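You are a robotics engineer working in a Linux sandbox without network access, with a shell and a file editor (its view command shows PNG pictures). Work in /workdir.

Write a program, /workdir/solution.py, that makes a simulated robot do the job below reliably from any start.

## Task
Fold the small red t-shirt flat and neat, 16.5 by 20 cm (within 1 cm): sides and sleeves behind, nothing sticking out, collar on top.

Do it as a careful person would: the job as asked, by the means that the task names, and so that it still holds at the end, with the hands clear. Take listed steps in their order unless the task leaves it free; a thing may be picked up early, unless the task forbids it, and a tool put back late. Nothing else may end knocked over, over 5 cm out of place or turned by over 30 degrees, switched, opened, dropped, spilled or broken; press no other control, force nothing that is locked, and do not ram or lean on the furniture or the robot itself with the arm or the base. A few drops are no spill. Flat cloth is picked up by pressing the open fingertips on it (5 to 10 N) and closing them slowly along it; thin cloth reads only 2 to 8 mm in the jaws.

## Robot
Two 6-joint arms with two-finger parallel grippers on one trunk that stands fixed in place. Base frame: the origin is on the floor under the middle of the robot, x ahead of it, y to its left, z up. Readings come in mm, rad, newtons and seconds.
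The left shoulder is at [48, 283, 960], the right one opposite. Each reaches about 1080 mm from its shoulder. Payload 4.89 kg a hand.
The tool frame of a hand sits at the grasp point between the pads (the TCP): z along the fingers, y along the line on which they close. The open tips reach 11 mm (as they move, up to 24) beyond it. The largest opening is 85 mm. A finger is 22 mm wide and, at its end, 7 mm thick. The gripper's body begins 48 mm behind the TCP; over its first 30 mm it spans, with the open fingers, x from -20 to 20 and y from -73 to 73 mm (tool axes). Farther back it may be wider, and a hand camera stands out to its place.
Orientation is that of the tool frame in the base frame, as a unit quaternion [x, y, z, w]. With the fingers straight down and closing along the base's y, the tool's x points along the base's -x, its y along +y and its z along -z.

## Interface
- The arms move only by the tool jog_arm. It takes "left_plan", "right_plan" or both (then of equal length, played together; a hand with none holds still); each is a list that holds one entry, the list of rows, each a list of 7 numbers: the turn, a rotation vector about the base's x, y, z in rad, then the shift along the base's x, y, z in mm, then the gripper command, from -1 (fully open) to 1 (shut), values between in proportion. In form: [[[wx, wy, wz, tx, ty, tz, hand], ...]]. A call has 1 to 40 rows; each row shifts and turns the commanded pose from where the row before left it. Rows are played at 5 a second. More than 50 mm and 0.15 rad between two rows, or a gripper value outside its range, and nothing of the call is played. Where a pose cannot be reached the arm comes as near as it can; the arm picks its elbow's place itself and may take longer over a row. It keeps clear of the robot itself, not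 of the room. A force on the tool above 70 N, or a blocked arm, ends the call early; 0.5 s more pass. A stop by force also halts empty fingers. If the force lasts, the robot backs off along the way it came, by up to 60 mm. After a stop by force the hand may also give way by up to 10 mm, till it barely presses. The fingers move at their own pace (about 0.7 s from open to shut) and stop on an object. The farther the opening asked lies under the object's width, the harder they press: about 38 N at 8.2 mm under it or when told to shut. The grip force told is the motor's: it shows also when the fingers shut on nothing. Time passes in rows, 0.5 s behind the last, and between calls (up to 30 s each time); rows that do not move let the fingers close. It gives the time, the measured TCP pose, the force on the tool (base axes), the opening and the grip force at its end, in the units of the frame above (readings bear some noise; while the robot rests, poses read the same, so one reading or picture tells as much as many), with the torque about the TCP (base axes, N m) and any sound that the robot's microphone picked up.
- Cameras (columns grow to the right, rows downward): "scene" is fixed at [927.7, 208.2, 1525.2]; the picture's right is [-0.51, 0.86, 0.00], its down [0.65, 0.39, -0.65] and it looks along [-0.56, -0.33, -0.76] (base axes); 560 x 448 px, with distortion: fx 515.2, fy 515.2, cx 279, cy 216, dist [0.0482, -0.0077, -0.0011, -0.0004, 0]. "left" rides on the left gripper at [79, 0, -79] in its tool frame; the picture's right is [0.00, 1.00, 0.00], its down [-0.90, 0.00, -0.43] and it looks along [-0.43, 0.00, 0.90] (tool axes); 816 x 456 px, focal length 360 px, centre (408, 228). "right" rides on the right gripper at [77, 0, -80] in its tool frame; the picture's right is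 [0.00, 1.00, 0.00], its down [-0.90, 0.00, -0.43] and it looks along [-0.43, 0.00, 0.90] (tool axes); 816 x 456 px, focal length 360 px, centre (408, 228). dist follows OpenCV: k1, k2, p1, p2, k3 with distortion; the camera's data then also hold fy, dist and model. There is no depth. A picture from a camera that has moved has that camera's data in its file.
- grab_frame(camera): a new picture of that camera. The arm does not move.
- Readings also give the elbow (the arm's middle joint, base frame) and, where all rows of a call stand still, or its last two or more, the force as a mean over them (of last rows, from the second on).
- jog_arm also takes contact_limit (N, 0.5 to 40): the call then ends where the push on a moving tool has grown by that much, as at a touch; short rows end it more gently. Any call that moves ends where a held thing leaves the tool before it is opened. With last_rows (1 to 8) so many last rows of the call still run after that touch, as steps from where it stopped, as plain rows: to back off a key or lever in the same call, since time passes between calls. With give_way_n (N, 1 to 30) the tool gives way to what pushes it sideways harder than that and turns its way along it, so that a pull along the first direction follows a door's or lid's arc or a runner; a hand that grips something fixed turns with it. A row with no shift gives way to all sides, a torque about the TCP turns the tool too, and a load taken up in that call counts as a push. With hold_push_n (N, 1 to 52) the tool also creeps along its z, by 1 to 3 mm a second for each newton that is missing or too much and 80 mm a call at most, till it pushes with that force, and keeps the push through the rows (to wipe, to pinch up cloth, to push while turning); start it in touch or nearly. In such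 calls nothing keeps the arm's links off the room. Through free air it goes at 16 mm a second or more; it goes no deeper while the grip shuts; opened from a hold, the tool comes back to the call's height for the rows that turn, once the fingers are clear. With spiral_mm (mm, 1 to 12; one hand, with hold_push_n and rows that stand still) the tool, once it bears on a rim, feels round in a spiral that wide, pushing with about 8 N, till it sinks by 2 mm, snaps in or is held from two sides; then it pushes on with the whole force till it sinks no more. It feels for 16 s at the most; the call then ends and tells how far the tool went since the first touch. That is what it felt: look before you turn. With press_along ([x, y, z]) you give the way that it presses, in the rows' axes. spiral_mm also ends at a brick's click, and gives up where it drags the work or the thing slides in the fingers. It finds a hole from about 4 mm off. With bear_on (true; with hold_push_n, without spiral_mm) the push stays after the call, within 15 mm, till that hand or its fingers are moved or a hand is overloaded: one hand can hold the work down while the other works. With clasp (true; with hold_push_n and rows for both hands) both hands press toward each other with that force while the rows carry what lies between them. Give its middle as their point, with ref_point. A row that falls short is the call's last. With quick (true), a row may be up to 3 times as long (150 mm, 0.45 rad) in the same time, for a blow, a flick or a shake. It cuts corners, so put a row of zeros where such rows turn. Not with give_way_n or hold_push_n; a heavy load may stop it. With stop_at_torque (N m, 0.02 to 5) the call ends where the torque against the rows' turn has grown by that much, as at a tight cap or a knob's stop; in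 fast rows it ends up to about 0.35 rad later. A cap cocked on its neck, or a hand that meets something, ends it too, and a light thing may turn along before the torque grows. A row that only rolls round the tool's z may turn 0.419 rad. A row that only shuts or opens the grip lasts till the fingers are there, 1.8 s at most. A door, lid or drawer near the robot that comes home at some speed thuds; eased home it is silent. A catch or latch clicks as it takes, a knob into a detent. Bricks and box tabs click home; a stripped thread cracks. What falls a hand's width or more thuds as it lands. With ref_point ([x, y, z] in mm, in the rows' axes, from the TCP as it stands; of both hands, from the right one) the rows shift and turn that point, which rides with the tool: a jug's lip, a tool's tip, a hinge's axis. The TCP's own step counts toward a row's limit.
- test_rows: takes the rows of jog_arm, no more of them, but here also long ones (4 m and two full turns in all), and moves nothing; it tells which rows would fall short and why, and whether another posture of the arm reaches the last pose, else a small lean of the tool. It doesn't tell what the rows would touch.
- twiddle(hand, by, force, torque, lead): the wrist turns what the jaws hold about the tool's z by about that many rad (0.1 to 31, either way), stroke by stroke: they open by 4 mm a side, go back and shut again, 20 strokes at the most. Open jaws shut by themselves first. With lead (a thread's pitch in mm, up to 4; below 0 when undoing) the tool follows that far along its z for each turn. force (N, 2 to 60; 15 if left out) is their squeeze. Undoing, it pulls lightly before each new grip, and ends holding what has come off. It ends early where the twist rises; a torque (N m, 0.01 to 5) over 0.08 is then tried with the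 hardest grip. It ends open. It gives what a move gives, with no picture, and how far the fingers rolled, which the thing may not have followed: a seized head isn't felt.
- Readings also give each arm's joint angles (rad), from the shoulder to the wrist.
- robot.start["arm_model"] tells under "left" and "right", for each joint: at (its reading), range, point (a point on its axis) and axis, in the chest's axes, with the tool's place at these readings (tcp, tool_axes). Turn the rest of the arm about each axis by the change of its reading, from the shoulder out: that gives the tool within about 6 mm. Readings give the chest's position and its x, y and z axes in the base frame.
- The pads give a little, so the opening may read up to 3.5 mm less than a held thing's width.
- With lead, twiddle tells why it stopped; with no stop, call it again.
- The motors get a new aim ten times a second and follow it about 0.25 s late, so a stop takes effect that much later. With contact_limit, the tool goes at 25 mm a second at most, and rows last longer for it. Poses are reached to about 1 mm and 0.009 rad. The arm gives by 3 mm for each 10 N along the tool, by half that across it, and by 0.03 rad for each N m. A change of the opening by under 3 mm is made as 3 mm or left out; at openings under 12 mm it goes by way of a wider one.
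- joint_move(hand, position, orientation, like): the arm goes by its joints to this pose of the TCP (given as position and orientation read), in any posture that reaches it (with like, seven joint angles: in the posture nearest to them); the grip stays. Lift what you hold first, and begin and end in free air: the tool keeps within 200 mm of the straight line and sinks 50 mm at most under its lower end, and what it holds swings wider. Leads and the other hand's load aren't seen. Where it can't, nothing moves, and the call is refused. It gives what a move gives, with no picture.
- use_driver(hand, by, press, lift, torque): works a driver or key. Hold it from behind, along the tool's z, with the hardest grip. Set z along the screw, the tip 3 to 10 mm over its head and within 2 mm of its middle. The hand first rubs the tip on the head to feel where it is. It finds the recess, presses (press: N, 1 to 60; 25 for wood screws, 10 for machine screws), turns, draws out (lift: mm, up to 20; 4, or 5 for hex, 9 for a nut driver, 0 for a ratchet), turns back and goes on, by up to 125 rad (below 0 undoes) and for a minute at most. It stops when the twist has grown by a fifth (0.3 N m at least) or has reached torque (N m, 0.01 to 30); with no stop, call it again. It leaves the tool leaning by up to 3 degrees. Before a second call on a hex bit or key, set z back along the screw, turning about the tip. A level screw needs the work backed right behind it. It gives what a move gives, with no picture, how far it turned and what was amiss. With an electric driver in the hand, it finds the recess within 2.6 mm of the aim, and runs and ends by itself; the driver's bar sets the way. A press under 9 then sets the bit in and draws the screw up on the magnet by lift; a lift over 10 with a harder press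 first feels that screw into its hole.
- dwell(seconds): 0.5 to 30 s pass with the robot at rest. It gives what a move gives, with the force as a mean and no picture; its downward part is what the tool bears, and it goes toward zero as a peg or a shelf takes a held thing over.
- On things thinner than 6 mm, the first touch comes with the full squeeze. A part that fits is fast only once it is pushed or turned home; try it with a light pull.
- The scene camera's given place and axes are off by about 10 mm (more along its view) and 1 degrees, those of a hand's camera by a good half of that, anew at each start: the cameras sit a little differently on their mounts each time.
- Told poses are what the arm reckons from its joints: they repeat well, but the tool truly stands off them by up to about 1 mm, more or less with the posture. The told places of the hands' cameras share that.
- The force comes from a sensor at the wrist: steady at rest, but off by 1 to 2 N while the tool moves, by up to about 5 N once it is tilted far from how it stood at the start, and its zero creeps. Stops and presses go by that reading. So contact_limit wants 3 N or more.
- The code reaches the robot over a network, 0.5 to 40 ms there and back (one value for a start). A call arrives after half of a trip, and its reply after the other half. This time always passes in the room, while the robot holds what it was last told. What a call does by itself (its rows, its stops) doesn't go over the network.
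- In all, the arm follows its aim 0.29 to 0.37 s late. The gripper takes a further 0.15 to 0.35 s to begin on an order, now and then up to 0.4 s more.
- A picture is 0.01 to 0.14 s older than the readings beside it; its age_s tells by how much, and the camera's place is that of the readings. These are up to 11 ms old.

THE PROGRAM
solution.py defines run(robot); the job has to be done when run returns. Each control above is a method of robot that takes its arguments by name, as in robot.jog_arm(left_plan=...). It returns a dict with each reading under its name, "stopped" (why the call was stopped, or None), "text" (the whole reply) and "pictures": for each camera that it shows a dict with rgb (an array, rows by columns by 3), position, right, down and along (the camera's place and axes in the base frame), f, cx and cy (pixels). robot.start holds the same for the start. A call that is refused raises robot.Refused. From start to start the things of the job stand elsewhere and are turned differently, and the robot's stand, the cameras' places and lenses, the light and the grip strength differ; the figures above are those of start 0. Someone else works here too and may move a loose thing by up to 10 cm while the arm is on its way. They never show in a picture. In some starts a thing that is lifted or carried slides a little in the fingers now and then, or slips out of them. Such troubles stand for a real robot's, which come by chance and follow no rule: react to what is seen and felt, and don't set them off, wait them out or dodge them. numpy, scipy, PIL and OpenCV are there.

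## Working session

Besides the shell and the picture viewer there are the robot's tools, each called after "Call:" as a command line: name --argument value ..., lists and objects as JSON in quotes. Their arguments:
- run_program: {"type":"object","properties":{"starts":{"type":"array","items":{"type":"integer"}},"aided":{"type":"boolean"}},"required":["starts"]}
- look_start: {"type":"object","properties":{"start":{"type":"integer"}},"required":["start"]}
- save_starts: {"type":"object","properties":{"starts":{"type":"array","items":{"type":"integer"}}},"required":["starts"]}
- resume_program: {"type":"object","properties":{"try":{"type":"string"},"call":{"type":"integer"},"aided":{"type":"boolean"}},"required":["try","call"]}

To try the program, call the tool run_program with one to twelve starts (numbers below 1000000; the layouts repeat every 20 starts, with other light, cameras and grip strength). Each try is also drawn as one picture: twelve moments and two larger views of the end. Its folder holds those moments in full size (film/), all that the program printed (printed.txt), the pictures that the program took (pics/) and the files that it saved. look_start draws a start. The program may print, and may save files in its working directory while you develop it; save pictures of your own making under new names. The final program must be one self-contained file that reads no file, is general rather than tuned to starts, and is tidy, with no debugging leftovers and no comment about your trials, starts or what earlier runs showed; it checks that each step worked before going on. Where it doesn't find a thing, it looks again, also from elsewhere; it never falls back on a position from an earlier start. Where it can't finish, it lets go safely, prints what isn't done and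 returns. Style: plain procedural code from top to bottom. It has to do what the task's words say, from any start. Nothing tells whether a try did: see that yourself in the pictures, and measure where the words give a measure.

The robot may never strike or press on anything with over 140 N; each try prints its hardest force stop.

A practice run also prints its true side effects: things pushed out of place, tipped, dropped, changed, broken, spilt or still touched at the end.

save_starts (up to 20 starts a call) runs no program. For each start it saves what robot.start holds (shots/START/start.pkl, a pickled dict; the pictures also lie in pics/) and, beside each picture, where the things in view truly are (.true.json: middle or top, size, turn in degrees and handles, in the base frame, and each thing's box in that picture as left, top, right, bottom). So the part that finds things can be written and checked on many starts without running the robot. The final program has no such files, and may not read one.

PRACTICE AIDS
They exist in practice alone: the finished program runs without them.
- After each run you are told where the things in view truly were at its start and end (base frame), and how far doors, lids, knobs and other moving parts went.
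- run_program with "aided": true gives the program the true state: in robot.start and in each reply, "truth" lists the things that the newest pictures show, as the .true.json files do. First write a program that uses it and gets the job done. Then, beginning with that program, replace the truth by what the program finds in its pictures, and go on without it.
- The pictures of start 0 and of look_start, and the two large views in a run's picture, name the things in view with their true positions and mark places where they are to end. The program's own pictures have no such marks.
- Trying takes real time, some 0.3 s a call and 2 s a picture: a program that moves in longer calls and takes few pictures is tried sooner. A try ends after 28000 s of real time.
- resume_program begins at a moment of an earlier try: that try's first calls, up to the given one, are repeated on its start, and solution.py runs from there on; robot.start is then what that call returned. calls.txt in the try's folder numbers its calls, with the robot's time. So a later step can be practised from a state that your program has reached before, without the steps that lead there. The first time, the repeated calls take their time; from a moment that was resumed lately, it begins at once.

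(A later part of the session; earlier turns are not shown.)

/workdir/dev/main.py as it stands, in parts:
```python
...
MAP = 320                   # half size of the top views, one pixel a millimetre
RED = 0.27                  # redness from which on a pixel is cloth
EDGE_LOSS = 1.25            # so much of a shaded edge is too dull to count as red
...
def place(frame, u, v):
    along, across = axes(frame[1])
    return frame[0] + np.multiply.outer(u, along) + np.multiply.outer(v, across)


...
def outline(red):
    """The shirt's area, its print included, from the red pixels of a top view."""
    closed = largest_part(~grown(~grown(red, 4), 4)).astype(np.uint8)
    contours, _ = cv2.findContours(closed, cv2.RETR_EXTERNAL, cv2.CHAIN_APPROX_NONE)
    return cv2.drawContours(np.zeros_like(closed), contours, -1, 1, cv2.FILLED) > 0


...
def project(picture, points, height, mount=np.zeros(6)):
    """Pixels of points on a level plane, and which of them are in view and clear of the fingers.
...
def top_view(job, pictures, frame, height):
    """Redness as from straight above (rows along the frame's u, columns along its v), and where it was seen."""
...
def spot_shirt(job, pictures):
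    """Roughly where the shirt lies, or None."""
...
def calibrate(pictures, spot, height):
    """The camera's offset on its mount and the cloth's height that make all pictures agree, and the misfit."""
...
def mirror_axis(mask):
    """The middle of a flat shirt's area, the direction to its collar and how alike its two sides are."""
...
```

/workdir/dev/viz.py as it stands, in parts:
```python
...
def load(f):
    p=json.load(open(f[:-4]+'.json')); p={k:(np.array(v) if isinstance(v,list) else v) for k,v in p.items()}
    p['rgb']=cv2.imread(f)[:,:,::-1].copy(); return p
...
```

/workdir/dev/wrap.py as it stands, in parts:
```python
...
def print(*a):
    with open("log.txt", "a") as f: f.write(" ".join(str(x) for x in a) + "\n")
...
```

```bash
cd /workdir && ls runs | tail -30 && md5sum solution.py dev/main.py && cat solution.py
```

```text
017_start158
017_start159
017_start160
017_start161
017_start162
017_start163
018_start164
018_start165
018_start166
018_start167
018_start168
018_start169
018_start170
018_start171
018_start172
018_start173
018_start174
018_start175
019_start1000
019_start1001
019_start1002
019_start1003
019_start1004
019_start1005
019_start1006
019_start1007
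019_start1008
019_start1009
019_start1010
019_start1011
e85a5068bbfc0a606ba5b219993a8795  solution.py
e85a5068bbfc0a606ba5b219993a8795  dev/main.py
"""Fold a t-shirt that lies face up on the table to 165 x 200 mm, collar on top.

Each of the three folds is made the same way: both hands pinch up the fold line, lift it till
the part beyond it hangs free, and lay it down again so that this part ends underneath.
The lower half goes under first, then each side with its sleeve. At the end the shirt is patted
flat and measured, and a side is folded anew if it is too wide.

A hand's pose is [x, y, z, yaw, lean about x, lean about y, opening]; x, y, z is the point
between the fingertips. A frame on the shirt is (origin, yaw): u runs to the collar, v across.
Lengths are in mm, angles in rad.
"""
import cv2
import numpy as np
from scipy.optimize import least_squares
from scipy.spatial.transform import Rotation

WIDTH, LENGTH, TOLERANCE = 165.0, 200.0, 10.0
ATTEMPTS = 4

HANDS = ("left", "right")
SIDE = {"left": 1, "right": -1}
FINGERS_DOWN = Rotation.from_quat([0, 1, 0, 0])
TIP = 24.0                  # how far the shut fingertips reach beyond the TCP
OPEN = 85.0
USUAL_TABLE = 750.0         # only aims the first look; the height is then measured

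MAP = 320                   # half size of the top views, one pixel a millimetre
RED = 0.27                  # redness from which on a pixel is cloth
EDGE_LOSS = 1.25            # so much of a shaded edge is too dull to count as red
MATCH = 0.35                # likeness from which on a patch is the chest's print
LAYER = 3.0                 # height that a loose layer of cloth adds

PUSH = 7.0                  # N on the cloth while the fingers close
SET_DOWN = 9.0              # height of the fingertips where they let a fold go
DRAG = 15.0                 # a fold is drawn so far past its place, to pull both layers taut
SECOND_DRAG = 8.0           # less for the second side, or the first one rolls open
WORK_YAW = 0.75             # turned so far, the shirt leaves the wrists room for the side folds
HALF_PINCH, SIDE_PINCH = 34.0, 44.0     # openings with which a pinch begins
HALF_TILT, SIDE_TILT = 0.6, 0.7         # lean of the fingers when they set a fold down
HALF_INSET, NEAR_INSET, FAR_INSET = 40.0, 20.0, 28.0    # from a pinch to the end of its line
HALF_SHIFT = 3.0            # the half fold lies so much lower, to keep the hem behind the collar
FIRST_BULGE, SECOND_BULGE = 2.0, 7.5    # width that a side fold adds beyond its pinched line
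FLARE = 0.03                # slope by which a folded side spreads toward the shoulder
SWING_IN, SWING_UP = 153.0, 143.0       # where a side's fold line is taken for its flap to hang
PATS_U, PATS_V = (-75, -25, 25, 70), (-55, 0, 55)   # places of the pats, from the middle
PAT_HEIGHT, PAT_OPENING = 8.0, 30.0     # the fingertips' height and opening in a pat


class Trouble(Exception):
    """A step that could not be done."""


# ---------------------------------------------------------------- moving

def axes(yaw):
    return np.array([np.cos(yaw), np.sin(yaw)]), np.array([-np.sin(yaw), np.cos(yaw)])


def place(frame, u, v):
    along, across = axes(frame[1])
    return frame[0] + np.multiply.outer(u, along) + np.multiply.outer(v, across)


def attitude(pose):
    return Rotation.from_rotvec([*pose[4:6], 0]) * Rotation.from_rotvec([0, 0, pose[3]]) * FINGERS_DOWN


def pose_of(job, hand):
    """The measured pose, with the opening last asked for."""
    turn = Rotation.from_quat(job["now"][hand + "_orientation"])
    fingers = turn.apply([0, 0, 1])
    lean = np.cross([0, 0, -1], fingers)
    lean *= np.arccos(min(1, -fingers[2])) / max(np.linalg.norm(lean), 1e-6)
    yaw = (Rotation.from_rotvec(-lean) * turn * FINGERS_DOWN.inv()).as_rotvec()[2]
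    last = job["aim"][hand]
    yaw = last[3] + (yaw - last[3] + np.pi) % (2 * np.pi) - np.pi
    return np.array([*(job["now"][hand + "_position"] + TIP * fingers), yaw, *lean[:2], last[6]])


def both_poses(job):
    return {hand: pose_of(job, hand) for hand in HANDS}


def rest_pose(job, hand, yaw=0.0, opening=OPEN):
    return np.array([450, 340 * SIDE[hand], job["table"] + 240, yaw, 0, 0, opening])


def rows_through(job, way, step, turn):
    """Rows for both hands through the waypoints, each a dict of poses by hand."""
    paths = {hand: [pose] for hand, pose in both_poses(job).items()}
    for point in way:
        change = {hand: point[hand] - paths[hand][-1] for hand in HANDS}
        count = int(np.ceil(max(max((np.linalg.norm(d[:3]) + TIP * np.linalg.norm(d[4:6])) / step,
                                    np.linalg.norm(d[3:6]) / turn, 1) for d in change.values())))
        for hand, path in paths.items():
            path += [np.append(path[-1][:6] + change[hand][:6] * (i + 1) / count, point[hand][6])
                     for i in range(count)]
    rows = {}
    for hand, path in paths.items():
        turns = [attitude(pose) for pose in path]
        tcps = [pose[:3] - r.apply([0, 0, TIP]) for pose, r in zip(path, turns)]
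        rows[hand] = [[*(turns[i] * turns[i - 1].inv()).as_rotvec().tolist(), *(tcps[i] - tcps[i - 1]).tolist(),
                       float(np.clip(1 - 2 * path[i][6] / OPEN, -1, 1))] for i in range(1, len(path))]
    return rows


def move(job, way, step=45.0, **options):
    """Go through the waypoints; tells whether the last one was reached without a stop."""
    rows = rows_through(job, way, step, 0.14)
    job["aim"] = way[-1]
    for i in range(0, len(rows["left"]), 40):
        job["now"] = job["robot"].jog_arm(left_plan=[rows["left"][i:i + 40]],
                                          right_plan=[rows["right"][i:i + 40]], **options)
        if job["now"]["stopped"]:
            return False
    return all(np.linalg.norm(pose[:3] - way[-1][hand][:3]) < 12 for hand, pose in both_poses(job).items())


def in_reach(job, way):
    rows = rows_through(job, way, 1000.0, 1.5)
    try:
        reply = job["robot"].test_rows(left_plan=[rows["left"]], right_plan=[rows["right"]])
    except job["robot"].Refused:
        return False
    return "fall short" not in reply["text"]


def withdraw(job):
    """Raise both hands, part them and bring them to their own sides."""
    poses = both_poses(job)
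    apart = np.append(poses["left"][:2] - poses["right"][:2], 0)
    apart *= 40 / np.linalg.norm(apart)
    up = {hand: np.array([*pose[:2], max(pose[2], job["table"] + 90), *pose[3:]]) for hand, pose in poses.items()}
    parted = {hand: np.array([*(pose[:3] + SIDE[hand] * apart + [0, 0, 60]), pose[3], 0, 0, pose[6]])
              for hand, pose in up.items()}
    move(job, [up, parted, {hand: rest_pose(job, hand, pose[3] / 2) for hand, pose in poses.items()}])


# ---------------------------------------------------------------- seeing

def redness(rgb):
    r, g, b = np.moveaxis(rgb.astype(np.float32), -1, 0)
    return (r - g - np.abs(g - b)) / (r + 10)


def disc(radius):
    return cv2.getStructuringElement(cv2.MORPH_ELLIPSE, (2 * radius + 1, 2 * radius + 1))


def grown(mask, radius):
    return cv2.dilate(mask.astype(np.uint8), disc(radius)) > 0


def largest_part(mask):
    count, labels, stats, _ = cv2.connectedComponentsWithStats(mask.astype(np.uint8))
    return labels == 1 + np.argmax(stats[1:, cv2.CC_STAT_AREA]) if count > 1 else mask


def outline(red):
    """The shirt's area, its print included, from the red pixels of a top view."""
    closed = largest_part(~grown(~grown(red, 4), 4)).astype(np.uint8)
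    contours, _ = cv2.findContours(closed, cv2.RETR_EXTERNAL, cv2.CHAIN_APPROX_NONE)
    return cv2.drawContours(np.zeros_like(closed), contours, -1, 1, cv2.FILLED) > 0


def edge(mask, sign):
    """For each row of the mask, how far it reaches to that side of the middle (0 at the least)."""
    return np.where(mask, sign * (np.arange(2 * MAP + 1) - MAP) + 0.5, 0).max(1)


def grid(frame, step=1, half=MAP):
    ticks = np.arange(-half, half + 1, step, dtype=float)
    return place(frame, *np.meshgrid(ticks, ticks, indexing="ij"))


def project(picture, points, height, mount=np.zeros(6)):
    """Pixels of points on a level plane, and which of them are in view and clear of the fingers.

    mount is the camera's shift and turn from its told place, in its own axes."""
    camera = np.array([picture["right"], picture["down"], picture["along"]], float).T
    rays = np.concatenate([points, np.full(points.shape[:-1] + (1,), height)], -1) - picture["position"]
    rays = (rays @ camera - mount[:3]) @ Rotation.from_rotvec(mount[3:6]).as_matrix()
    x, y = np.moveaxis(rays[..., :2] / np.maximum(rays[..., 2:], 1), -1, 0)
    square = np.minimum(x * x + y * y, 3)
    k1, k2, p1, p2, k3 = picture.get("dist", np.zeros(5))
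    gain = 1 + square * (k1 + square * (k2 + square * k3))
    column = picture["cx"] + picture["f"] * (x * gain + 2 * p1 * x * y + p2 * (square + 2 * x * x))
    row = picture["cy"] + picture.get("fy", picture["f"]) * (y * gain + p1 * (square + 2 * y * y) + 2 * p2 * x * y)
    rows, columns = picture["rgb"].shape[:2]
    seen = (rays[..., 2] > 1) & (square < 3) & (column > 1) & (column < columns - 2) & (row > 1) & (row < rows - 2)
    if picture["gap"] is not None:
        seen &= (y < 0.08) | (np.abs(x) < picture["gap"] / 130 - 0.4)
    return column.astype(np.float32), row.astype(np.float32), seen


def top_view(job, pictures, frame, height):
    """Redness as from straight above (rows along the frame's u, columns along its v), and where it was seen."""
    total, count = 0, 0
    for picture in pictures:
        column, row, seen = project(picture, grid(frame), height, job["mount"])
        total = total + seen * redness(cv2.remap(np.ascontiguousarray(picture["rgb"]), column, row, cv2.INTER_LINEAR))
        count = count + seen
    return (total / np.maximum(count, 1)).astype(np.float32), count > 0


def take(job, camera, reply=None):
    reply = reply or job["robot"].grab_frame(camera=camera)
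    return {**reply["pictures"][camera], "gap": job["now"].get(camera + "_opening")}


def choose_eye(job, hand):
    """Make this hand the measuring one."""
    start = job["robot"].start
    into_tool = Rotation.from_quat(start[hand + "_orientation"]).inv()
    job["eye"] = hand
    job["lens"] = into_tool.apply(np.subtract(start["pictures"][hand]["position"], start[hand + "_position"]))
    job["sight"] = into_tool.apply(start["pictures"][hand]["along"])


def look_from(job, spot, yaw=0.0, pitch=0.25, distance=480.0):
    """A picture from the measuring hand, its camera aimed at the spot; the other hand stands aside."""
    pose = np.array([0, 0, 0, yaw, *(pitch * axes(yaw)[1]), OPEN])
    pose[:3] = [*spot, job["table"]] - attitude(pose).apply(job["sight"] * distance + job["lens"] - [0, 0, TIP])
    poses = {hand: pose if hand == job["eye"] else rest_pose(job, hand) for hand in HANDS}
    move(job, [poses] * 3)
    return take(job, job["eye"])


def spot_shirt(job, pictures):
    """Roughly where the shirt lies, or None."""
    step = 6
    points = grid((np.array([520.0, 0.0]), 0.0), step, 510)
    votes = np.zeros(points.shape[:2], bool)
    for picture in pictures:
        column, row, seen = project(picture, points, job["table"])
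        votes |= seen & (cv2.remap(redness(picture["rgb"]), column, row, cv2.INTER_LINEAR) > RED + 0.03)
    shirt = largest_part(votes)
    return points[shirt].mean(0) if shirt.sum() * step ** 2 > 0.5 * WIDTH * LENGTH else None


def find_shirt(job):
    """Look for the shirt in the start pictures, then from other places."""
    start = job["robot"].start
    spot = spot_shirt(job, [take(job, camera, start) for camera in start["pictures"]])
    for hand, aim in (("left", [450, 100]), ("left", [650, 250]), ("right", [650, -250]), ("right", [400, -100])):
        if spot is None:
            choose_eye(job, hand)
            spot = spot_shirt(job, [look_from(job, aim), take(job, "scene")])
    if spot is None:
        raise Trouble("no red shirt was found")
    return spot


def calibrate(pictures, spot, height):
    """The camera's offset on its mount and the cloth's height that make all pictures agree, and the misfit."""
    points = grid((spot, 0.0), 3)
    reds = [np.clip((redness(picture["rgb"]) - 0.12) / 0.3, 0, 1) for picture in pictures]

    def samples(guess, maps):
        pixels = [project(picture, points, guess[6], guess[:6]) for picture in pictures]
        return (np.array([cv2.remap(m, c, r, cv2.INTER_LINEAR) for m, (c, r, _) in zip(maps, pixels)]),
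                np.array([seen for _, _, seen in pixels]))

    def spread(values, seen):
        mean = (values * seen).sum(0) / np.maximum(seen.sum(0), 1)
        return (values - mean)[seen]

    sweep = [np.array([0, 0, 0, 0, 0, 0, h]) for h in height + np.arange(-120, 121, 15.0)]
    guess = min(sweep, key=lambda g: np.mean(spread(*samples(g, reds)) ** 2))
    usual = np.array([6, 6, 6, 0.01, 0.01, 0.01, 20])
    for blur in (6, 2.5, 1.2):
        maps = [cv2.GaussianBlur(red, (0, 0), blur) for red in reds]
        seen = np.array([~grown(~s, int(blur) + 1) for s in samples(guess, maps)[1]])

        def misfit(g):
            return np.append(spread(samples(g, maps)[0], seen), 0.15 * g[:6] / usual[:6])

        def slopes(g):
            return np.array([(misfit(g + d) - misfit(g - d)) / (2 * d.sum()) for d in np.diag(usual * 0.05)]).T

        guess = least_squares(misfit, guess, slopes, x_scale=usual, max_nfev=12).x
    values, seen = samples(guess, reds)
    return guess[:6], guess[6], np.sum(np.abs(spread(values, seen)) > 0.45) / max(values[seen].sum(), 1)


def mirror_axis(mask):
    """The middle of a flat shirt's area, the direction to its collar and how alike its two sides are."""
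    points = np.argwhere(mask)[::7].astype(float)
    middle = points.mean(0)
    points -= middle
    soft = cv2.GaussianBlur(mask.astype(np.float32), (0, 0), 2)

    def likeness(yaw):
        across = axes(yaw)[1]
        mirrored = np.rint(middle + points - 2 * np.outer(points @ across, across)).astype(int)
        return soft[tuple(np.clip(mirrored, 0, 2 * MAP).T)].mean()

    yaw = max(np.radians(np.arange(-90, 90, 2.0)), key=likeness)
    yaw = max(yaw + np.radians(np.arange(-2, 2, 0.1)), key=likeness)
    u, v = (points @ axis for axis in axes(yaw))
    sleeves_ahead = u[np.abs(v) > 0.85 * np.abs(v).max()].mean() > 0
    return middle - MAP, yaw if sleeves_ahead else yaw - np.copysign(np.pi, yaw), likeness(yaw)


def note_shape(job, frame, view):
    job["frame"], job["red"] = frame, view > RED
    job["mask"] = outline(job["red"])
    job["crease"] = max(-np.median(edge(job["mask"].T, -1)[MAP - 70:MAP + 70]), -0.6 * LENGTH)
< truncated lines 342-359 >
..., 0.0), job["cloth"])
        mask = outline(view > RED)
        if mask.sum() > 2 * WIDTH * LENGTH:
            middle, yaw, likeness = mirror_axis(mask)
            spot = spot + middle
            if misfit < 0.003 and likeness > 0.93 and seen[grown(mask, 3)].mean() > 0.998:
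                break
    else:
        raise Trouble("the shirt could not be measured; it may not lie open and flat")
    collar = edge(outline(top_view(job, pictures, (spot, yaw), job["cloth"])[0] > RED).T, 1).max()
    frame = (place((spot, yaw), collar - LENGTH / 2, 0), yaw)
    view, _ = top_view(job, pictures, frame, job["cloth"])
    note_shape(job, frame, view)
    half_u, half_v = int(LENGTH / 2) - 16, int(WIDTH / 2) - 22
    job["chest"] = view[MAP - half_u:MAP + half_u + 1, MAP - half_v:MAP + half_v + 1].copy()
    job["flat"], job["table"], job["layers"] = job["mask"], job["cloth"] - LAYER, 2


def top_height(job):
    return job["cloth"] + LAYER * (job["layers"] - 2)


def edge_height(job):
    return (job["cloth"] + top_height(job)) / 2


def match_chest(job, picture, frame):
    """The frame of the chest as it lies now, found by its print, and the quality of the match (1 at best)."""
    for step, turns in ((3, np.radians(np.arange(-48, 49, 4.0))), (1, np.radians(np.arange(-3, 3.1, 0.5)))):
        chest = cv2.GaussianBlur(job["chest"], (0, 0), step)[::step, ::step]
        view = cv2.GaussianBlur(top_view(job, [picture], frame, top_height(job))[0], (0, 0), step)
        matches = []
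        for turn in turns:
            turned = cv2.warpAffine(view, cv2.getRotationMatrix2D((MAP, MAP), -np.degrees(turn), 1), view.shape)
            misfit, _, (j, i), _ = cv2.minMaxLoc(cv2.matchTemplate(turned[::step, ::step], chest, cv2.TM_SQDIFF))
            u, v = np.array([i, j]) * step + np.array(job["chest"].shape) // 2 - MAP
            yaw = frame[1] + turn
            matches.append(((place((frame[0], yaw), u, v), yaw), 1 - misfit / (chest.var() * chest.size)))
        frame, quality = max(matches, key=lambda match: match[1])
    return frame, quality


def look(job, frame):
    """Find the shirt anew near this frame, chest up, and note its frame and outline."""
    for yaw in (0.0, 0.0, 0.6, -0.6):
        picture = look_from(job, frame[0] + 10 * axes(yaw)[0], yaw, 0.4, 440.0)
        found, quality = match_chest(job, picture, frame)
        if quality > MATCH and np.linalg.norm(found[0] - frame[0]) < 45:
            return note_shape(job, found, top_view(job, [picture], found, edge_height(job))[0])
        spot = spot_shirt(job, [picture, take(job, "scene")])
        frame = found if quality > MATCH else frame if spot is None else (spot, frame[1])
    raise Trouble("the shirt's chest was not found lying face up")


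def has_moved(job):
    """Whether the measuring hand's view from where it is disagrees with the shirt as last seen."""
    picture = take(job, job["eye"])
    view, seen = top_view(job, [picture], job["frame"], edge_height(job))
    reach = max(130, 0.9 * (picture["position"][2] - job["table"]))
    seen &= np.linalg.norm(grid(job["frame"]) - picture["position"][:2], axis=-1) < reach
    wrong = seen & np.where(view > RED, ~grown(job["red"], 9), ~grown(~job["red"], 9))
    return wrong.sum() > 0.018 * reach ** 2


def measure(job):
    """Width and length of the smallest rectangle round the shirt, and the share of it that the shirt fills."""
    _, sizes, angle = cv2.minAreaRect(np.argwhere(job["mask"]).astype(np.float32))
    length, width = np.add(sizes, 1) if abs(np.cos(np.radians(angle))) > 0.707 else np.add(sizes, 1)[::-1]
    return width + 2 * EDGE_LOSS, length + 2 * EDGE_LOSS, job["mask"].sum() / (width * length)


def side_edge(job, sign):
    """Places u along the body between the half fold and the shoulder, and how far that side reaches at them."""
    u = np.arange(int(job["crease"]) + 15, int(LENGTH / 2) - 35)
    return u, edge(job["mask"], sign)[MAP + u]


# ---------------------------------------------------------------- fold lines and the hands' ways

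def half_line(job, frame):
    """The line across the body, with the hand cameras on the outside; out points to the flap."""
    u = -LENGTH / 2 - HALF_SHIFT
    spots = {hand: place(frame, u, SIDE[hand] * (edge(job["flat"], SIDE[hand])[MAP + int(u) - 20] - HALF_INSET))
             for hand in HANDS}
    return {"spots": spots, "out": -axes(frame[1])[0],
            "yaws": {hand: frame[1] - SIDE[hand] * np.pi / 2 for hand in HANDS}}


def side_line(job, frame, sign, crease, offsets):
    """A line from the half fold to the shoulder; offsets is a polynomial in u for its distance from the middle."""
    near, far = ("right", "left") if frame[1] > 0 else ("left", "right")
    shoulder = edge(job["flat"].T, 1)[MAP + sign * int(WIDTH / 2)]
    spots = {hand: place(frame, u, sign * np.polyval(offsets, u))
             for hand, u in ((near, crease + NEAR_INSET), (far, shoulder - FAR_INSET))}
    return {"spots": spots, "out": sign * axes(frame[1])[1],
            "yaws": {near: frame[1], far: frame[1] - SIDE[far] * np.pi}}


def spread_line(line, extra):
    """The same line with each hand so much farther from the other."""
    apart = line["spots"]["left"] - line["spots"]["right"]
    apart /= np.linalg.norm(apart)
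    return {**line, "spots": {hand: line["spots"][hand] + SIDE[hand] * extra * apart for hand in HANDS}}


def on_line(job, line, offset, height, tilt=0.0, opening=0.0):
    """Both hands over the line, moved by offset to the side of the flap and leaning that way."""
    out = line["out"]
    return {hand: np.array([*(line["spots"][hand] + offset * out), job["table"] + height, line["yaws"][hand],
                            -tilt * out[1], tilt * out[0], opening]) for hand in HANDS}


def approach(job, line, opening):
    low = 20 + LAYER * job["layers"]
    return [{hand: rest_pose(job, hand, line["yaws"][hand] / 2, opening) for hand in HANDS},
            on_line(job, spread_line(line, 40), 0, 130, 0, opening),
            on_line(job, line, 0, low + 25, 0, opening), on_line(job, line, 0, low, 0, opening)]


def lay_down(job, line, reach, tuck, tilt, drag):
    """From hanging free, down a slope to the side of the flap, so that the flap trails underneath.

    tuck is the length of cloth that each side of the fold has in the jaws."""
    end = drag - tuck
    return [on_line(job, line, 0.4 * drag - 0.835 * reach, 0.9 * reach - tuck),
            on_line(job, line, drag - 0.535 * reach, 0.55 * reach - 0.5 * tuck, 0.3 * tilt),
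            on_line(job, line, end - 28, 34, 0.8 * tilt), on_line(job, line, end, SET_DOWN, tilt)]


def half_ways(job, line, target):
    """Up till both halves hang, over to the target, a rest for the swinging to end, and down."""
    line, goal = spread_line(line, 2), spread_line(half_line(job, target), 2)
    tuck, reach = HALF_PINCH / 2 - 3, LENGTH + 5
    lift = [on_line(job, line, -tuck, 35), on_line(job, line, -50, 140), on_line(job, line, -70, reach + 20)]
    lift += [on_line(job, goal, -reach - 10, reach + 15)] * 8
    return lift, [on_line(job, goal, -reach + 5, reach - 15)] + lay_down(job, goal, reach, tuck, HALF_TILT, DRAG)


def side_ways(job, line, drag):
    """Up and inward till the side and its sleeve hang, and down again."""
    line = spread_line(line, 1)
    tuck = SIDE_PINCH / 2 - 3
    lift = [on_line(job, line, -tuck, 35), on_line(job, line, -45, 0.66 * SWING_UP),
            on_line(job, line, -95, 0.97 * SWING_UP), on_line(job, line, -SWING_IN, SWING_UP)]
    return lift, lay_down(job, line, SWING_IN + 5, tuck, SIDE_TILT, drag)


def choose_work_place(job):
    """Where to lay the half-folded shirt: on the area it covers now, turned so that all folds are in reach."""
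    middle = grid(job["frame"])[job["mask"]].mean(0)
    outward = 1 if middle[1] + 150 * job["frame"][1] > 0 else -1
    first = half_line(job, job["frame"])
    for nearer in (0, 25, 50):
        for yaw in (outward * WORK_YAW, -outward * WORK_YAW):
            target = (place((middle, job["frame"][1]), -nearer, 0), yaw)
            ways = [approach(job, first, OPEN) + sum(half_ways(job, first, target), [])]
            for sign in (1, -1):
                line = side_line(job, target, sign, -LENGTH / 2, [WIDTH / 2 + DRAG])
                ways.append(approach(job, line, OPEN) + sum(side_ways(job, line, DRAG), []))
            if all(in_reach(job, way) for way in ways):
                return target
    raise Trouble("the folds are out of the arms' reach")


# ---------------------------------------------------------------- folding

def holding(job):
    return [hand for hand in HANDS if 1.5 < job["now"][hand + "_opening"] < 20]


def let_go(job, opening):
    """Open the jaws without lowering the under finger, draw them back along the fingers and clear the shirt."""
    opened, back = {}, {}
    for hand, pose in both_poses(job).items():
        closing, fingers = attitude(pose).apply([[0, 1, 0], [0, 0, 1]])
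        travel = max(opening - job["now"][hand + "_opening"], 0) / 2
        rise = closing * closing[2] * travel / max(abs(closing[2]), 0.4)
        opened[hand] = np.array([*(pose[:3] + rise), *pose[3:6], opening])
        back[hand] = np.array([*(opened[hand][:3] - 40 * fingers), *pose[3:6], opening])
    move(job, [opened] * 4 + [back], step=15)
    withdraw(job)


def touch_down(job, line, opening, wary):
    """Set the open fingertips on the line; when wary, only while the shirt stays where it was seen."""
    way = approach(job, line, opening)
    if not move(job, way[:2]):
        raise Trouble("the hands could not get over the fold line")
    if (wary and has_moved(job)) or not move(job, way[2:]):
        return False
    move(job, [on_line(job, line, 0, -24, 0, opening)], step=5, contact_limit=4)
    return bool(job["now"]["stopped"]) and not (wary and has_moved(job))


def pinch(job, line, opening, wary):
    """Pinch up the line with both hands; if the shirt has moved or isn't held, clear it and tell so.

    The hands follow the closing jaws, so that the fingers on the chest's side stand still.
    The first pinch also tells the table's height by touch."""
    if touch_down(job, line, opening, wary):
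        way = []
        for width in (opening, opening, *np.linspace(opening, 12, int(opening - 12) // 4 + 1), 0, 0):
            shift = line["out"] * (opening - max(width, 6)) / 2
            way.append({hand: np.array([*(pose[:2] - shift), *pose[2:6], width])
                        for hand, pose in both_poses(job).items()})
        move(job, way, hold_push_n=PUSH)
        if len(holding(job)) == 2:
            if job["layers"] == 2:
                job["table"] = min(pose[2] for pose in both_poses(job).values()) - 1.8
            return True
    let_go(job, opening)
    return False


def carry(job, lift, lay, opening):
    """Lift the pinched line and lay it down. Whatever is still held after a slip is laid down as well."""
    move(job, lift, step=25)
    if holding(job) and not move(job, lay, step=20) and holding(job):
        move(job, lay[-1:], step=20, contact_limit=10)
    let_go(job, opening)


def fold_half(job):
    """Fold the lower half under the chest."""
    for attempt in range(ATTEMPTS):
        target = choose_work_place(job)
        line = half_line(job, job["frame"])
        if pinch(job, line, HALF_PINCH, wary=attempt < 2):
            carry(job, *half_ways(job, line, target), 20.0)
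            job["layers"] = 4
            look(job, (place(target, -DRAG, 0), target[1]))
            if abs(measure(job)[1] - LENGTH) < TOLERANCE:
                return
        elif job["layers"] == 2:
            survey(job, job["frame"][0] - LENGTH / 2 * axes(job["frame"][1])[0])
        else:
            look(job, job["frame"])
    raise Trouble("the lower half did not go under evenly")


def fold_side(job, sign, first):
    """Fold a side under with its sleeve; the second one is placed by the first one's edge."""
    for attempt in range(ATTEMPTS):
        offsets = [-FLARE, WIDTH / 2 - FIRST_BULGE]
        if not first:
            u, other = side_edge(job, -sign)
            offsets = np.polyfit(u, WIDTH - SECOND_BULGE - other - FLARE * u, 1)
        line = side_line(job, job["frame"], sign, job["crease"], offsets)
        held = pinch(job, line, SIDE_PINCH, wary=attempt < 2)
        if held:
            carry(job, *side_ways(job, line, DRAG if first else SECOND_DRAG), 24.0)
            job["layers"] = 7 if first else 10
        look(job, job["frame"])
        if held and side_edge(job, sign)[1].max() < WIDTH / 2 + 2.5 * TOLERANCE:
            return
    raise Trouble("a side did not go under evenly")


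def pat_flat(job):
    """Press the folded shirt flat with the fingertips, spot by spot."""
    middle = (grid(job["frame"])[job["mask"]].mean(0), job["frame"][1])
    way = []
    for u in PATS_U:
        for v in PATS_V:
            for height in (60, PAT_HEIGHT, PAT_HEIGHT, 60):
                pose = np.array([*place(middle, u, v), job["table"] + height, middle[1], 0, 0, PAT_OPENING])
                way.append({hand: pose if hand == job["eye"] else rest_pose(job, hand) for hand in HANDS})
    if not move(job, way, step=27):
        withdraw(job)
    look(job, job["frame"])


def finish(job):
    """Pat the shirt flat, fold a side anew while it is too wide, and give its final measures."""
    pat_flat(job)
    for _ in range(ATTEMPTS - 1):
        if measure(job)[0] > WIDTH + TOLERANCE - 3:
            fold_side(job, max((1, -1), key=lambda sign: side_edge(job, sign)[1].max()), first=False)
            pat_flat(job)
    width, length, fill = measure(job)
    if max(abs(width - WIDTH), abs(length - LENGTH)) > TOLERANCE or fill < 0.85:
        raise Trouble(f"it measures {width:.0f} x {length:.0f} mm and fills {fill:.0%} of that rectangle")
    return width, length


def give_up(job):
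    """Set down whatever is held and clear the table."""
    if holding(job):
        move(job, [{hand: np.array([*pose[:2], job["table"] + 30, *pose[3:]])
                    for hand, pose in both_poses(job).items()}], step=15, contact_limit=10)
    let_go(job, SIDE_PINCH)


def run(robot):
    job = {"robot": robot, "now": robot.start, "table": USUAL_TABLE,
           "aim": {hand: np.array([0, 0, 0, 0, 0, 0, OPEN]) for hand in HANDS}}
    todo = ["the half fold", "the first side", "the second side", "the size"]
    try:
        survey(job, find_shirt(job))
        fold_half(job)
        todo.pop(0)
        sign = 1 if job["frame"][1] > 0 else -1
        fold_side(job, sign, first=True)
        todo.pop(0)
        fold_side(job, -sign, first=False)
        todo.pop(0)
        print("The shirt is folded to %.0f x %.0f mm, collar on top." % finish(job))
    except (Trouble, robot.Refused) as trouble:
        print(f"Not done: {', '.join(todo)} ({trouble}).")
        try:
            give_up(job)
        except robot.Refused as refusal:
            print(f"The hands could not be cleared ({refusal}).")
```

```bash
cd /workdir && ls dev && cat dev/viz.py && cat dev/fin.py && ls runs/019_* | head -40
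```

```text
bias.py
build.sh
e1.py
e2.py
e3.py
e4.py
e5.py
e6.py
e7.py
edges.py
fin.py
lib0.py
main.py
main_asym.py
main_v1.py
main_v2.py
main_v3.py
mid.py
mv.py
offcal.py
roll.py
sheet.py
stages.py
sum.sh
viz.py
wrap.py
wrap_stroke.py
import numpy as np, cv2, json, sys, glob, os
def load(f):
    p=json.load(open(f[:-4]+'.json')); p={k:(np.array(v) if isinstance(v,list) else v) for k,v in p.items()}
    p['rgb']=cv2.imread(f)[:,:,::-1].copy(); return p
def project(p,P):
    d=P-p['position']; z=d@p['along']; z=np.where(z>1,z,np.nan); x=d@p['right']/z; y=d@p['down']/z
    if 'dist' in p:
        k1,k2,p1,p2,k3=p['dist']; r=x*x+y*y; g=1+k1*r+k2*r*r+k3*r**3
        x,y=x*g+2*p1*x*y+p2*(r+2*x*x),y*g+p1*(r+2*y*y)+2*p2*x*y
    return np.stack([p['f']*x+p['cx'],p.get('fy',p['f'])*y+p['cy']],-1)
def ortho(p,c,yaw=0,half=(280,280),z=743,s=1.5,grid=50):
    u=np.array([np.cos(yaw),np.sin(yaw),0]); v=np.array([-u[1],u[0],0])
    a=half[0]-np.arange(int(2*half[0]*s))/s; b=half[1]-np.arange(int(2*half[1]*s))/s
    P=np.array([c[0],c[1],z])+a[:,None,None]*u+b[None,:,None]*v
    q=np.nan_to_num(project(p,P),nan=-1).astype(np.float32)
    im=cv2.remap(p['rgb'][:,:,::-1].copy(),q[...,0],q[...,1],cv2.INTER_CUBIC)
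    if grid:
        for x in range(-500,501,grid):
            for y in range(-500,501,grid):
                cv2.drawMarker(im,(int((half[1]-y)*s),int((half[0]-x)*s)),(255,255,0) if x or y else (0,255,0),cv2.MARKER_CROSS,5,1)
    return im
import sys,glob,pickle,re; sys.path.insert(0,'/workdir/dev')
from viz import load,os
from main import *
# fin.py "glob": final top view (calibrated) + side view for each run; visual hull size from the corner views
runs=sorted(sum([glob.glob(g) for g in sys.argv[1].split(',')],[]),key=lambda d:(d.split('_')[0],int(d.split('start')[-1]))); tiles=[]
S=float(os.environ.get('S',1.5)); C=int(os.environ.get('C',4)); SV=int(os.environ.get('SV',1))
def hull(job,ps):
    fr=job['frame']; a=np.arange(-140,140,.5); pts=place(fr,*np.meshgrid(a,a,indexing='ij')); tot=False
    sil=[]
    for p in ps:
        rgb=p['rgb'].astype(np.float32); r=redness(rgb); m=r>.27
        m=cv2.morphologyEx(m.astype(np.uint8),cv2.MORPH_CLOSE,disc(4)); cs,_=cv2.findContours(largest_part(m).astype(np.uint8),cv2.RETR_EXTERNAL,cv2.CHAIN_APPROX_NONE)
        sil.append(cv2.drawContours(m*0,cs,-1,1,-1).astype(np.float32))
    for z in np.arange(-2,26,2.):
        ok=True
        for p,m in zip(ps,sil):
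            c,r,seen=project(p,pts,job['cloth']+z,job['mount']); ok=ok&(~seen|(cv2.remap(m,c,r,cv2.INTER_LINEAR)>.5))
        tot=tot|ok
    tot=largest_part(tot); _,sz,ang=cv2.minAreaRect(np.argwhere(tot).astype(np.float32)); w,l=sorted(np.array(sz)/2+.5)
    wid=tot.sum(1)/2; return w,l,tot.sum()/4/(w*l),np.median(wid[wid>100])
for d in runs:
    if not os.path.exists(d+'/job.pkl'): print(d,'no job'); continue
    job=pickle.load(open(d+'/job.pkl','rb')); fs=sorted(glob.glob(d+'/pics/*left.png')+glob.glob(d+'/pics/*right.png'))
    ps=[{**load(f),'camera':'left','gap':85} for f in fs[-4:-1]]; p=ps[0]
    a=125-np.arange(int(250*S))/S; b=110-np.arange(int(220*S))/S
    pts=place(job['frame'],*np.meshgrid(a,b,indexing='ij'))
    c,r,_=project(p,pts,job['cloth']+12,job['mount']); im=cv2.remap(p['rgb'][...,::-1].copy(),c,r,cv2.INTER_CUBIC)
    k=170/np.median(im[100:200,100:200,2]); im=np.clip(im*k,0,255).astype(np.uint8)
    log=open(d+'/log.txt').read(); tz=re.findall(r"'top_z': ([\d.]+)",log); H=hull(job,ps)
    T=re.findall(r"      T .*",log)
    print(d.split('start')[-1],re.search(r'\{.*\}',log)[0],'own %.0fx%.0f f%.2f'%measure(job),'hull %.0fx%.0f f%.2f med %.0f'%H,T[-1].strip() if T else '')
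    cv2.putText(im,"%s %.0fx%.0f f%.2f z%s"%(d.split('start')[-1],*H[:3],tz[-1][:3] if tz else ''),(4,16),0,.55,(255,0,0),2)
    if SV:
        q=cv2.imread(fs[-1])[60:340,188:628]; q=cv2.resize(q,(im.shape[1],int(im.shape[1]*280/440)),interpolation=cv2.INTER_AREA)
        im=np.vstack([im,np.clip(q*k,0,255).astype(np.uint8)])
    tiles.append(im)
while len(tiles)%C: tiles.append(tiles[0]*0)
cv2.imwrite(os.environ.get('OUT','/workdir/pics/t.png'),np.vstack([np.hstack(tiles[i:i+C]) for i in range(0,len(tiles),C)]))
runs/019_start1000:
calls.txt
film
film.png
pics
printed.txt
solution.py

runs/019_start1001:
calls.txt
film
film.png
pics
printed.txt
solution.py

runs/019_start1002:
calls.txt
film
film.png
pics
printed.txt
solution.py

runs/019_start1003:
calls.txt
film
film.png
pics
printed.txt
solution.py

runs/019_start1004:
calls.txt
film
film.png
pics
printed.txt
solution.py
```

```bash
cd /workdir && sed -n 325,365p solution.py; ls runs/019_start1000/pics runs/019_start1000/film; cat runs/019_start1000/printed.txt; cat runs/019_start1000/calls.txt | head -70
```

```text
        job["mount"], job["cloth"], misfit = calibrate(pictures, spot, job["table"])
        view, seen = top_view(job, pictures, (spot, 0.0), job["cloth"])
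        mask = outline(view > RED)
        if mask.sum() > 2 * WIDTH * LENGTH:
            middle, yaw, likeness = mirror_axis(mask)
            spot = spot + middle
            if misfit < 0.003 and likeness > 0.93 and seen[grown(mask, 3)].mean() > 0.998:
                break
    else:
        raise Trouble("the shirt could not be measured; it may not lie open and flat")
    collar = edge(outline(top_view(job, pictures, (spot, yaw), job["cloth"])[0] > RED).T, 1).max()
    frame = (place((spot, yaw), collar - LENGTH / 2, 0), yaw)
    view, _ = top_view(job, pictures, frame, job["cloth"])
    note_shape(job, frame, view)
    half_u, half_v = int(LENGTH / 2) - 16, int(WIDTH / 2) - 22
    job["chest"] = view[MAP - half_u:MAP + half_u + 1, MAP - half_v:MAP + half_v + 1].copy()
    job["flat"], job["table"], job["layers"] = job["mask"], job["cloth"] - LAYER, 2


def top_height(job):
    return job["cloth"] + LAYER * (job["layers"] - 2)


def edge_height(job):
    return (job["cloth"] + top_height(job)) / 2


def match_chest(job, picture, frame):
    """The frame of the chest as it lies now, found by its print, and the quality of the match (1 at best)."""
    for step, turns in ((3, np.radians(np.arange(-48, 49, 4.0))), (1, np.radians(np.arange(-3, 3.1, 0.5)))):
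        chest = cv2.GaussianBlur(job["chest"], (0, 0), step)[::step, ::step]
        view = cv2.GaussianBlur(top_view(job, [picture], frame, top_height(job))[0], (0, 0), step)
        matches = []
        for turn in turns:
            turned = cv2.warpAffine(view, cv2.getRotationMatrix2D((MAP, MAP), -np.degrees(turn), 1), view.shape)
            misfit, _, (j, i), _ = cv2.minMaxLoc(cv2.matchTemplate(turned[::step, ::step], chest, cv2.TM_SQDIFF))
            u, v = np.array([i, j]) * step + np.array(job["chest"].shape) // 2 - MAP
            yaw = frame[1] + turn
            matches.append(((place((frame[0], yaw), u, v), yaw), 1 - misfit / (chest.var() * chest.size)))
        frame, quality = max(matches, key=lambda match: match[1])
    return frame, quality
runs/019_start1000/film:
00_0s.png
01_13s.png
02_24s.png
03_29s.png
04_41s.png
05_54s.png
06_66s.png
07_80s.png
08_95s.png
09_101s.png
10_121s.png
11_131s.png

runs/019_start1000/pics:
000_left.json
000_left.png
000_right.json
000_right.png
000_scene.json
000_scene.png
002_left.json
002_left.png
004_left.json
004_left.png
007_left.json
007_left.png
010_left.json
010_left.png
016_left.json
016_left.png
020_left.json
020_left.png
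031_left.json
031_left.png
033_left.json
033_left.png
037_left.json
037_left.png
047_left.json
047_left.png
050_left.json
050_left.png
053_left.json
053_left.png
063_left.json
063_left.png
071_left.json
071_left.png
The shirt is folded to 168 x 208 mm, collar on top.
1 2.7 s jog_arm
2 2.8 s grab_frame
3 4.6 s jog_arm
4 4.7 s grab_frame
5 8.0 s jog_arm
6 8.0 s grab_frame
7 13.3 s jog_arm
8 13.3 s grab_frame
9 18.5 s test_rows
10 18.5 s test_rows
11 18.6 s test_rows
12 22.6 s jog_arm
13 22.6 s grab_frame
14 24.0 s jog_arm
15 26.2 s jog_arm
16 26.2 s grab_frame
17 29.0 s jog_arm
18 34.3 s jog_arm
19 38.8 s jog_arm
20 40.9 s jog_arm
21 44.5 s jog_arm
22 47.4 s jog_arm
23 47.4 s grab_frame
24 52.1 s jog_arm
25 52.2 s grab_frame
26 53.6 s jog_arm
27 55.9 s jog_arm
28 56.0 s grab_frame
29 60.0 s jog_arm
30 62.9 s jog_arm
31 66.2 s jog_arm
32 68.2 s jog_arm
33 72.4 s jog_arm
34 75.3 s jog_arm
35 75.3 s grab_frame
36 80.2 s jog_arm
37 80.2 s grab_frame
38 81.6 s jog_arm
39 84.3 s jog_arm
40 84.4 s grab_frame
41 88.4 s jog_arm
42 91.3 s jog_arm
43 94.6 s jog_arm
44 96.7 s jog_arm
45 100.7 s jog_arm
46 103.6 s jog_arm
47 103.6 s grab_frame
48 112.8 s jog_arm
49 121.5 s jog_arm
50 128.2 s jog_arm
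51 130.6 s jog_arm
52 130.7 s grab_frame
```

View /workdir/runs/019_start1000/film.png

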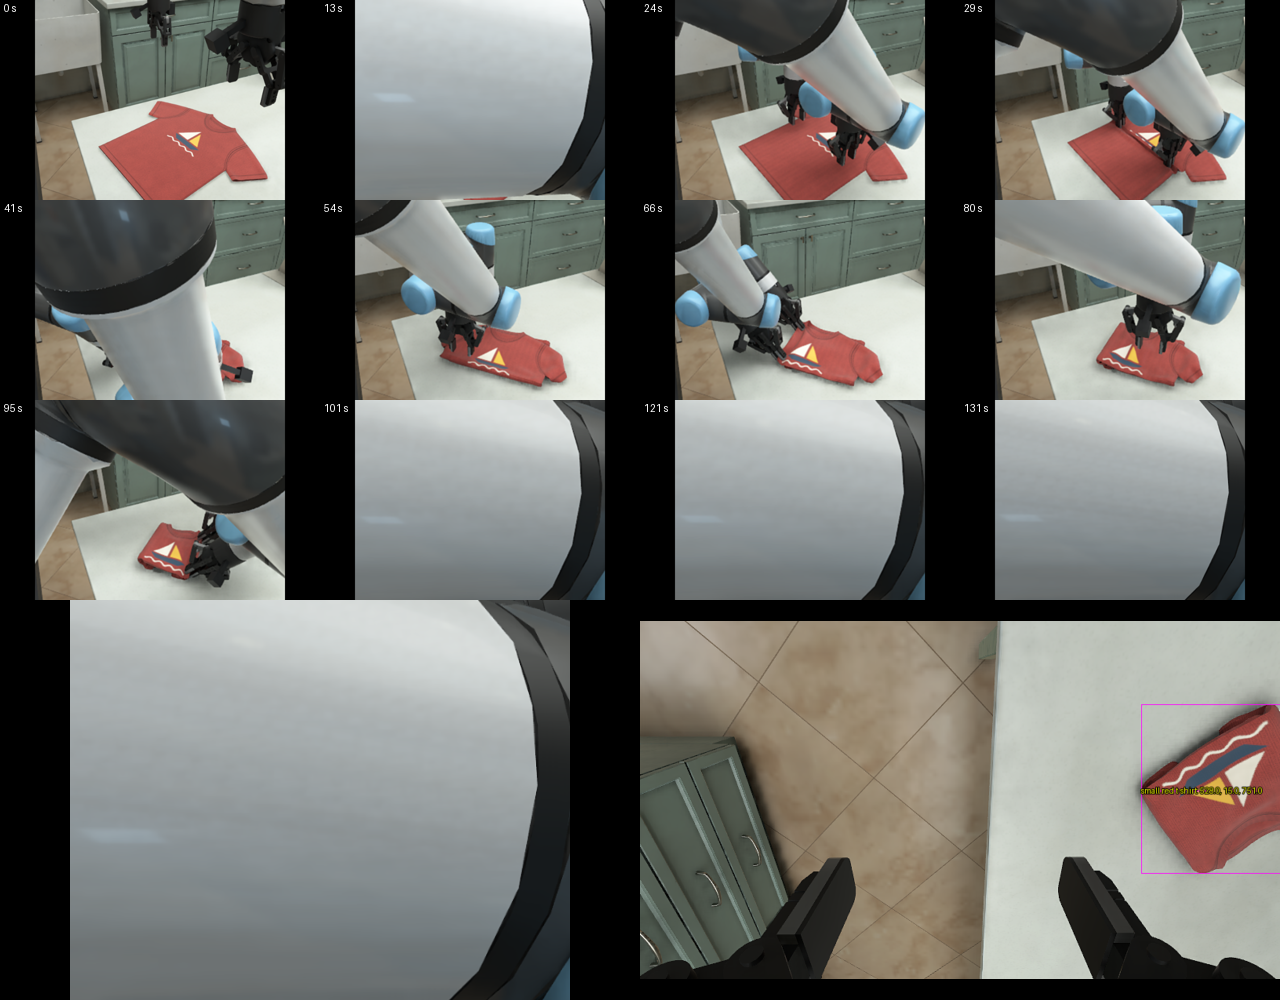

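```bash
cd /workdir && sed -n 312,326p solution.py && cat > dev/chk.py <<'EOF'
import sys,glob,os,re; sys.path.insert(0,'/workdir/dev')
from viz import load
from main import *
# chk.py "glob": re-calibrate from the survey pictures, and draw the last picture as a top view with a 165x200 box
runs=sorted(sum([glob.glob(g) for g in sys.argv[1].split(',')],[]),key=lambda d:(d.split('_')[0],int(d.split('start')[-1]))); tiles=[]
S=float(os.environ.get('S',1.5)); C=int(os.environ.get('C',4))
for d in runs:
    fs=[f for f in sorted(glob.glob(d+'/pics/*left.png')+glob.glob(d+'/pics/*right.png')) if not os.path.basename(f).startswith('000')]
    ps=[{**load(f),'gap':85} for f in fs[:4]]
    job={'table':750.,'mount':np.zeros(6)}
    spot=spot_shirt(job,ps)
    job['mount'],job['cloth'],mis=calibrate(ps,spot,750.)
    m=outline(top_view(job,ps,(spot,0.),job['cloth'])[0]>RED); mid,yaw,_=mirror_axis(m)
    m=outline(top_view(job,ps,(spot+mid,yaw),job['cloth'])[0]>RED)
    rows=np.where(m.any(1))[0]; hem=np.median(m[rows[0]+8:rows[0]+30].sum(1)); total=len(rows)
    p={**load(fs[-1]),'gap':85}
    job['table']=job['cloth']; s=spot_shirt(job,[p]); h=job['cloth']+12
    m=outline(top_view(job,[p],(s,0.),h)[0]>RED)
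    (ci,cj),sz,ang=cv2.minAreaRect(np.argwhere(m).astype(np.float32))
    y=np.radians(ang)+(0 if sz[0]>sz[1] else np.pi/2); y=(y+np.pi/2)%np.pi-np.pi/2
    fr=(s+np.array([ci,cj])-MAP,y); w,l=np.sort(sz)+1+2*EDGE_LOSS
    a=125-np.arange(int(250*S))/S; b=110-np.arange(int(220*S))/S
    c,r,_=project(p,place(fr,*np.meshgrid(a,b,indexing='ij')),h,job['mount']); im=cv2.remap(p['rgb'][...,::-1].copy(),c,r,cv2.INTER_CUBIC)
    k=170/np.median(im[100:200,100:200,2]); im=np.clip(im*k,0,255).astype(np.uint8)
    for dw,col in ((-10,(255,255,0)),(10,(0,200,0))):
        for su in (1,-1):
            for sv in (1,-1):
                x,yy=int((110-sv*(165+dw)/2)*S),int((125-su*(200+dw)/2)*S)
                cv2.line(im,(x,yy),(x+sv*14,yy),col,1); cv2.line(im,(x,yy),(x,yy+su*14),col,1)
    n=d.split('start')[-1]
    print(n,'cloth z %.1f'%job['cloth'],'flat hem width %.0f length %.0f'%(hem+2.5,total+2.5),'end %.0f x %.0f fill %.2f'%(w,l,m.sum()/((sz[0]+1)*(sz[1]+1))),'|',open(d+'/printed.txt').read().strip())
    cv2.putText(im,"%s %.0fx%.0f"%(n,w,l),(4,16),0,.55,(255,0,0),2); tiles.append(im)
while len(tiles)%C: tiles.append(tiles[0]*0)
cv2.imwrite(os.environ.get('OUT','/workdir/pics/t.png'),np.vstack([np.hstack(tiles[i:i+C]) for i in range(0,len(tiles),C)]))
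EOF
OUT=/workdir/pics/chk019.png python3 dev/chk.py 'runs/019_*'
```

```text
    """Calibrate the hand's camera on the flat shirt and measure the shirt.

    Its frame gets the origin in the middle of the chest, the part that is to stay on top."""
    choose_eye(job, "left" if spot[1] > 0 else "right")
    side = SIDE[job["eye"]]
    for attempt in range(ATTEMPTS):
        higher = 25.0 * attempt
        pictures = [look_from(job, spot + [40, 0], 0.0, 0.25, 500 + higher)]
        seen_at = spot_shirt(job, pictures)
        spot = spot if seen_at is None else seen_at
        pictures += [look_from(job, spot + [180, 120 * side], 0.0, 0.25, 450 + higher),
                     look_from(job, spot + 40 * axes(1.4 * side)[0], 1.4 * side, 0.2, 340 + higher),
                     look_from(job, spot + 40 * axes(-1.4 * side)[0], -1.4 * side, 0.4, 480 + higher)]
        job["mount"], job["cloth"], misfit = calibrate(pictures, spot, job["table"])
        view, seen = top_view(job, pictures, (spot, 0.0), job["cloth"])
1000 cloth z 745.5 flat hem width 302 length 402 end 168 x 208 fill 0.93 | The shirt is folded to 168 x 208 mm, collar on top.
1001 cloth z 740.5 flat hem width 300 length 400 end 170 x 207 fill 0.92 | The shirt is folded to 168 x 208 mm, collar on top.
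1002 cloth z 739.1 flat hem width 302 length 400 end 169 x 205 fill 0.92 | The shirt is folded to 168 x 205 mm, collar on top.
1003 cloth z 742.4 flat hem width 300 length 400 end 166 x 209 fill 0.91 | The shirt is folded to 166 x 208 mm, collar on top.
1004 cloth z 744.4 flat hem width 302 length 402 end 173 x 203 fill 0.90 | The shirt is folded to 170 x 204 mm, collar on top.
1005 cloth z 743.8 flat hem width 302 length 404 end 171 x 208 fill 0.91 | The shirt is folded to 171 x 208 mm, collar on top.
1006 cloth z 749.6 flat hem width 302 length 402 end 166 x 207 fill 0.90 | The shirt is folded to 167 x 206 mm, collar on top.
1007 cloth z 745.1 flat hem width 302 length 402 end 170 x 205 fill 0.91 | The shirt is folded to 170 x 204 mm, collar on top.
1008 cloth z 741.1 flat hem width 300 length 400 end 164 x 204 fill 0.92 | The shirt is folded to 164 x 204 mm, collar on top.
1009 cloth z 740.1 flat hem width 302 length 402 end 171 x 204 fill 0.92 | The shirt is folded to 171 x 205 mm, collar on top.
1010 cloth z 742.2 flat hem width 302 length 402 end 168 x 207 fill 0.90 | The shirt is folded to 168 x 207 mm, collar on top.
1011 cloth z 748.5 flat hem width 300 length 400 end 172 x 204 fill 0.92 | The shirt is folded to 172 x 204 mm, collar on top.
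```

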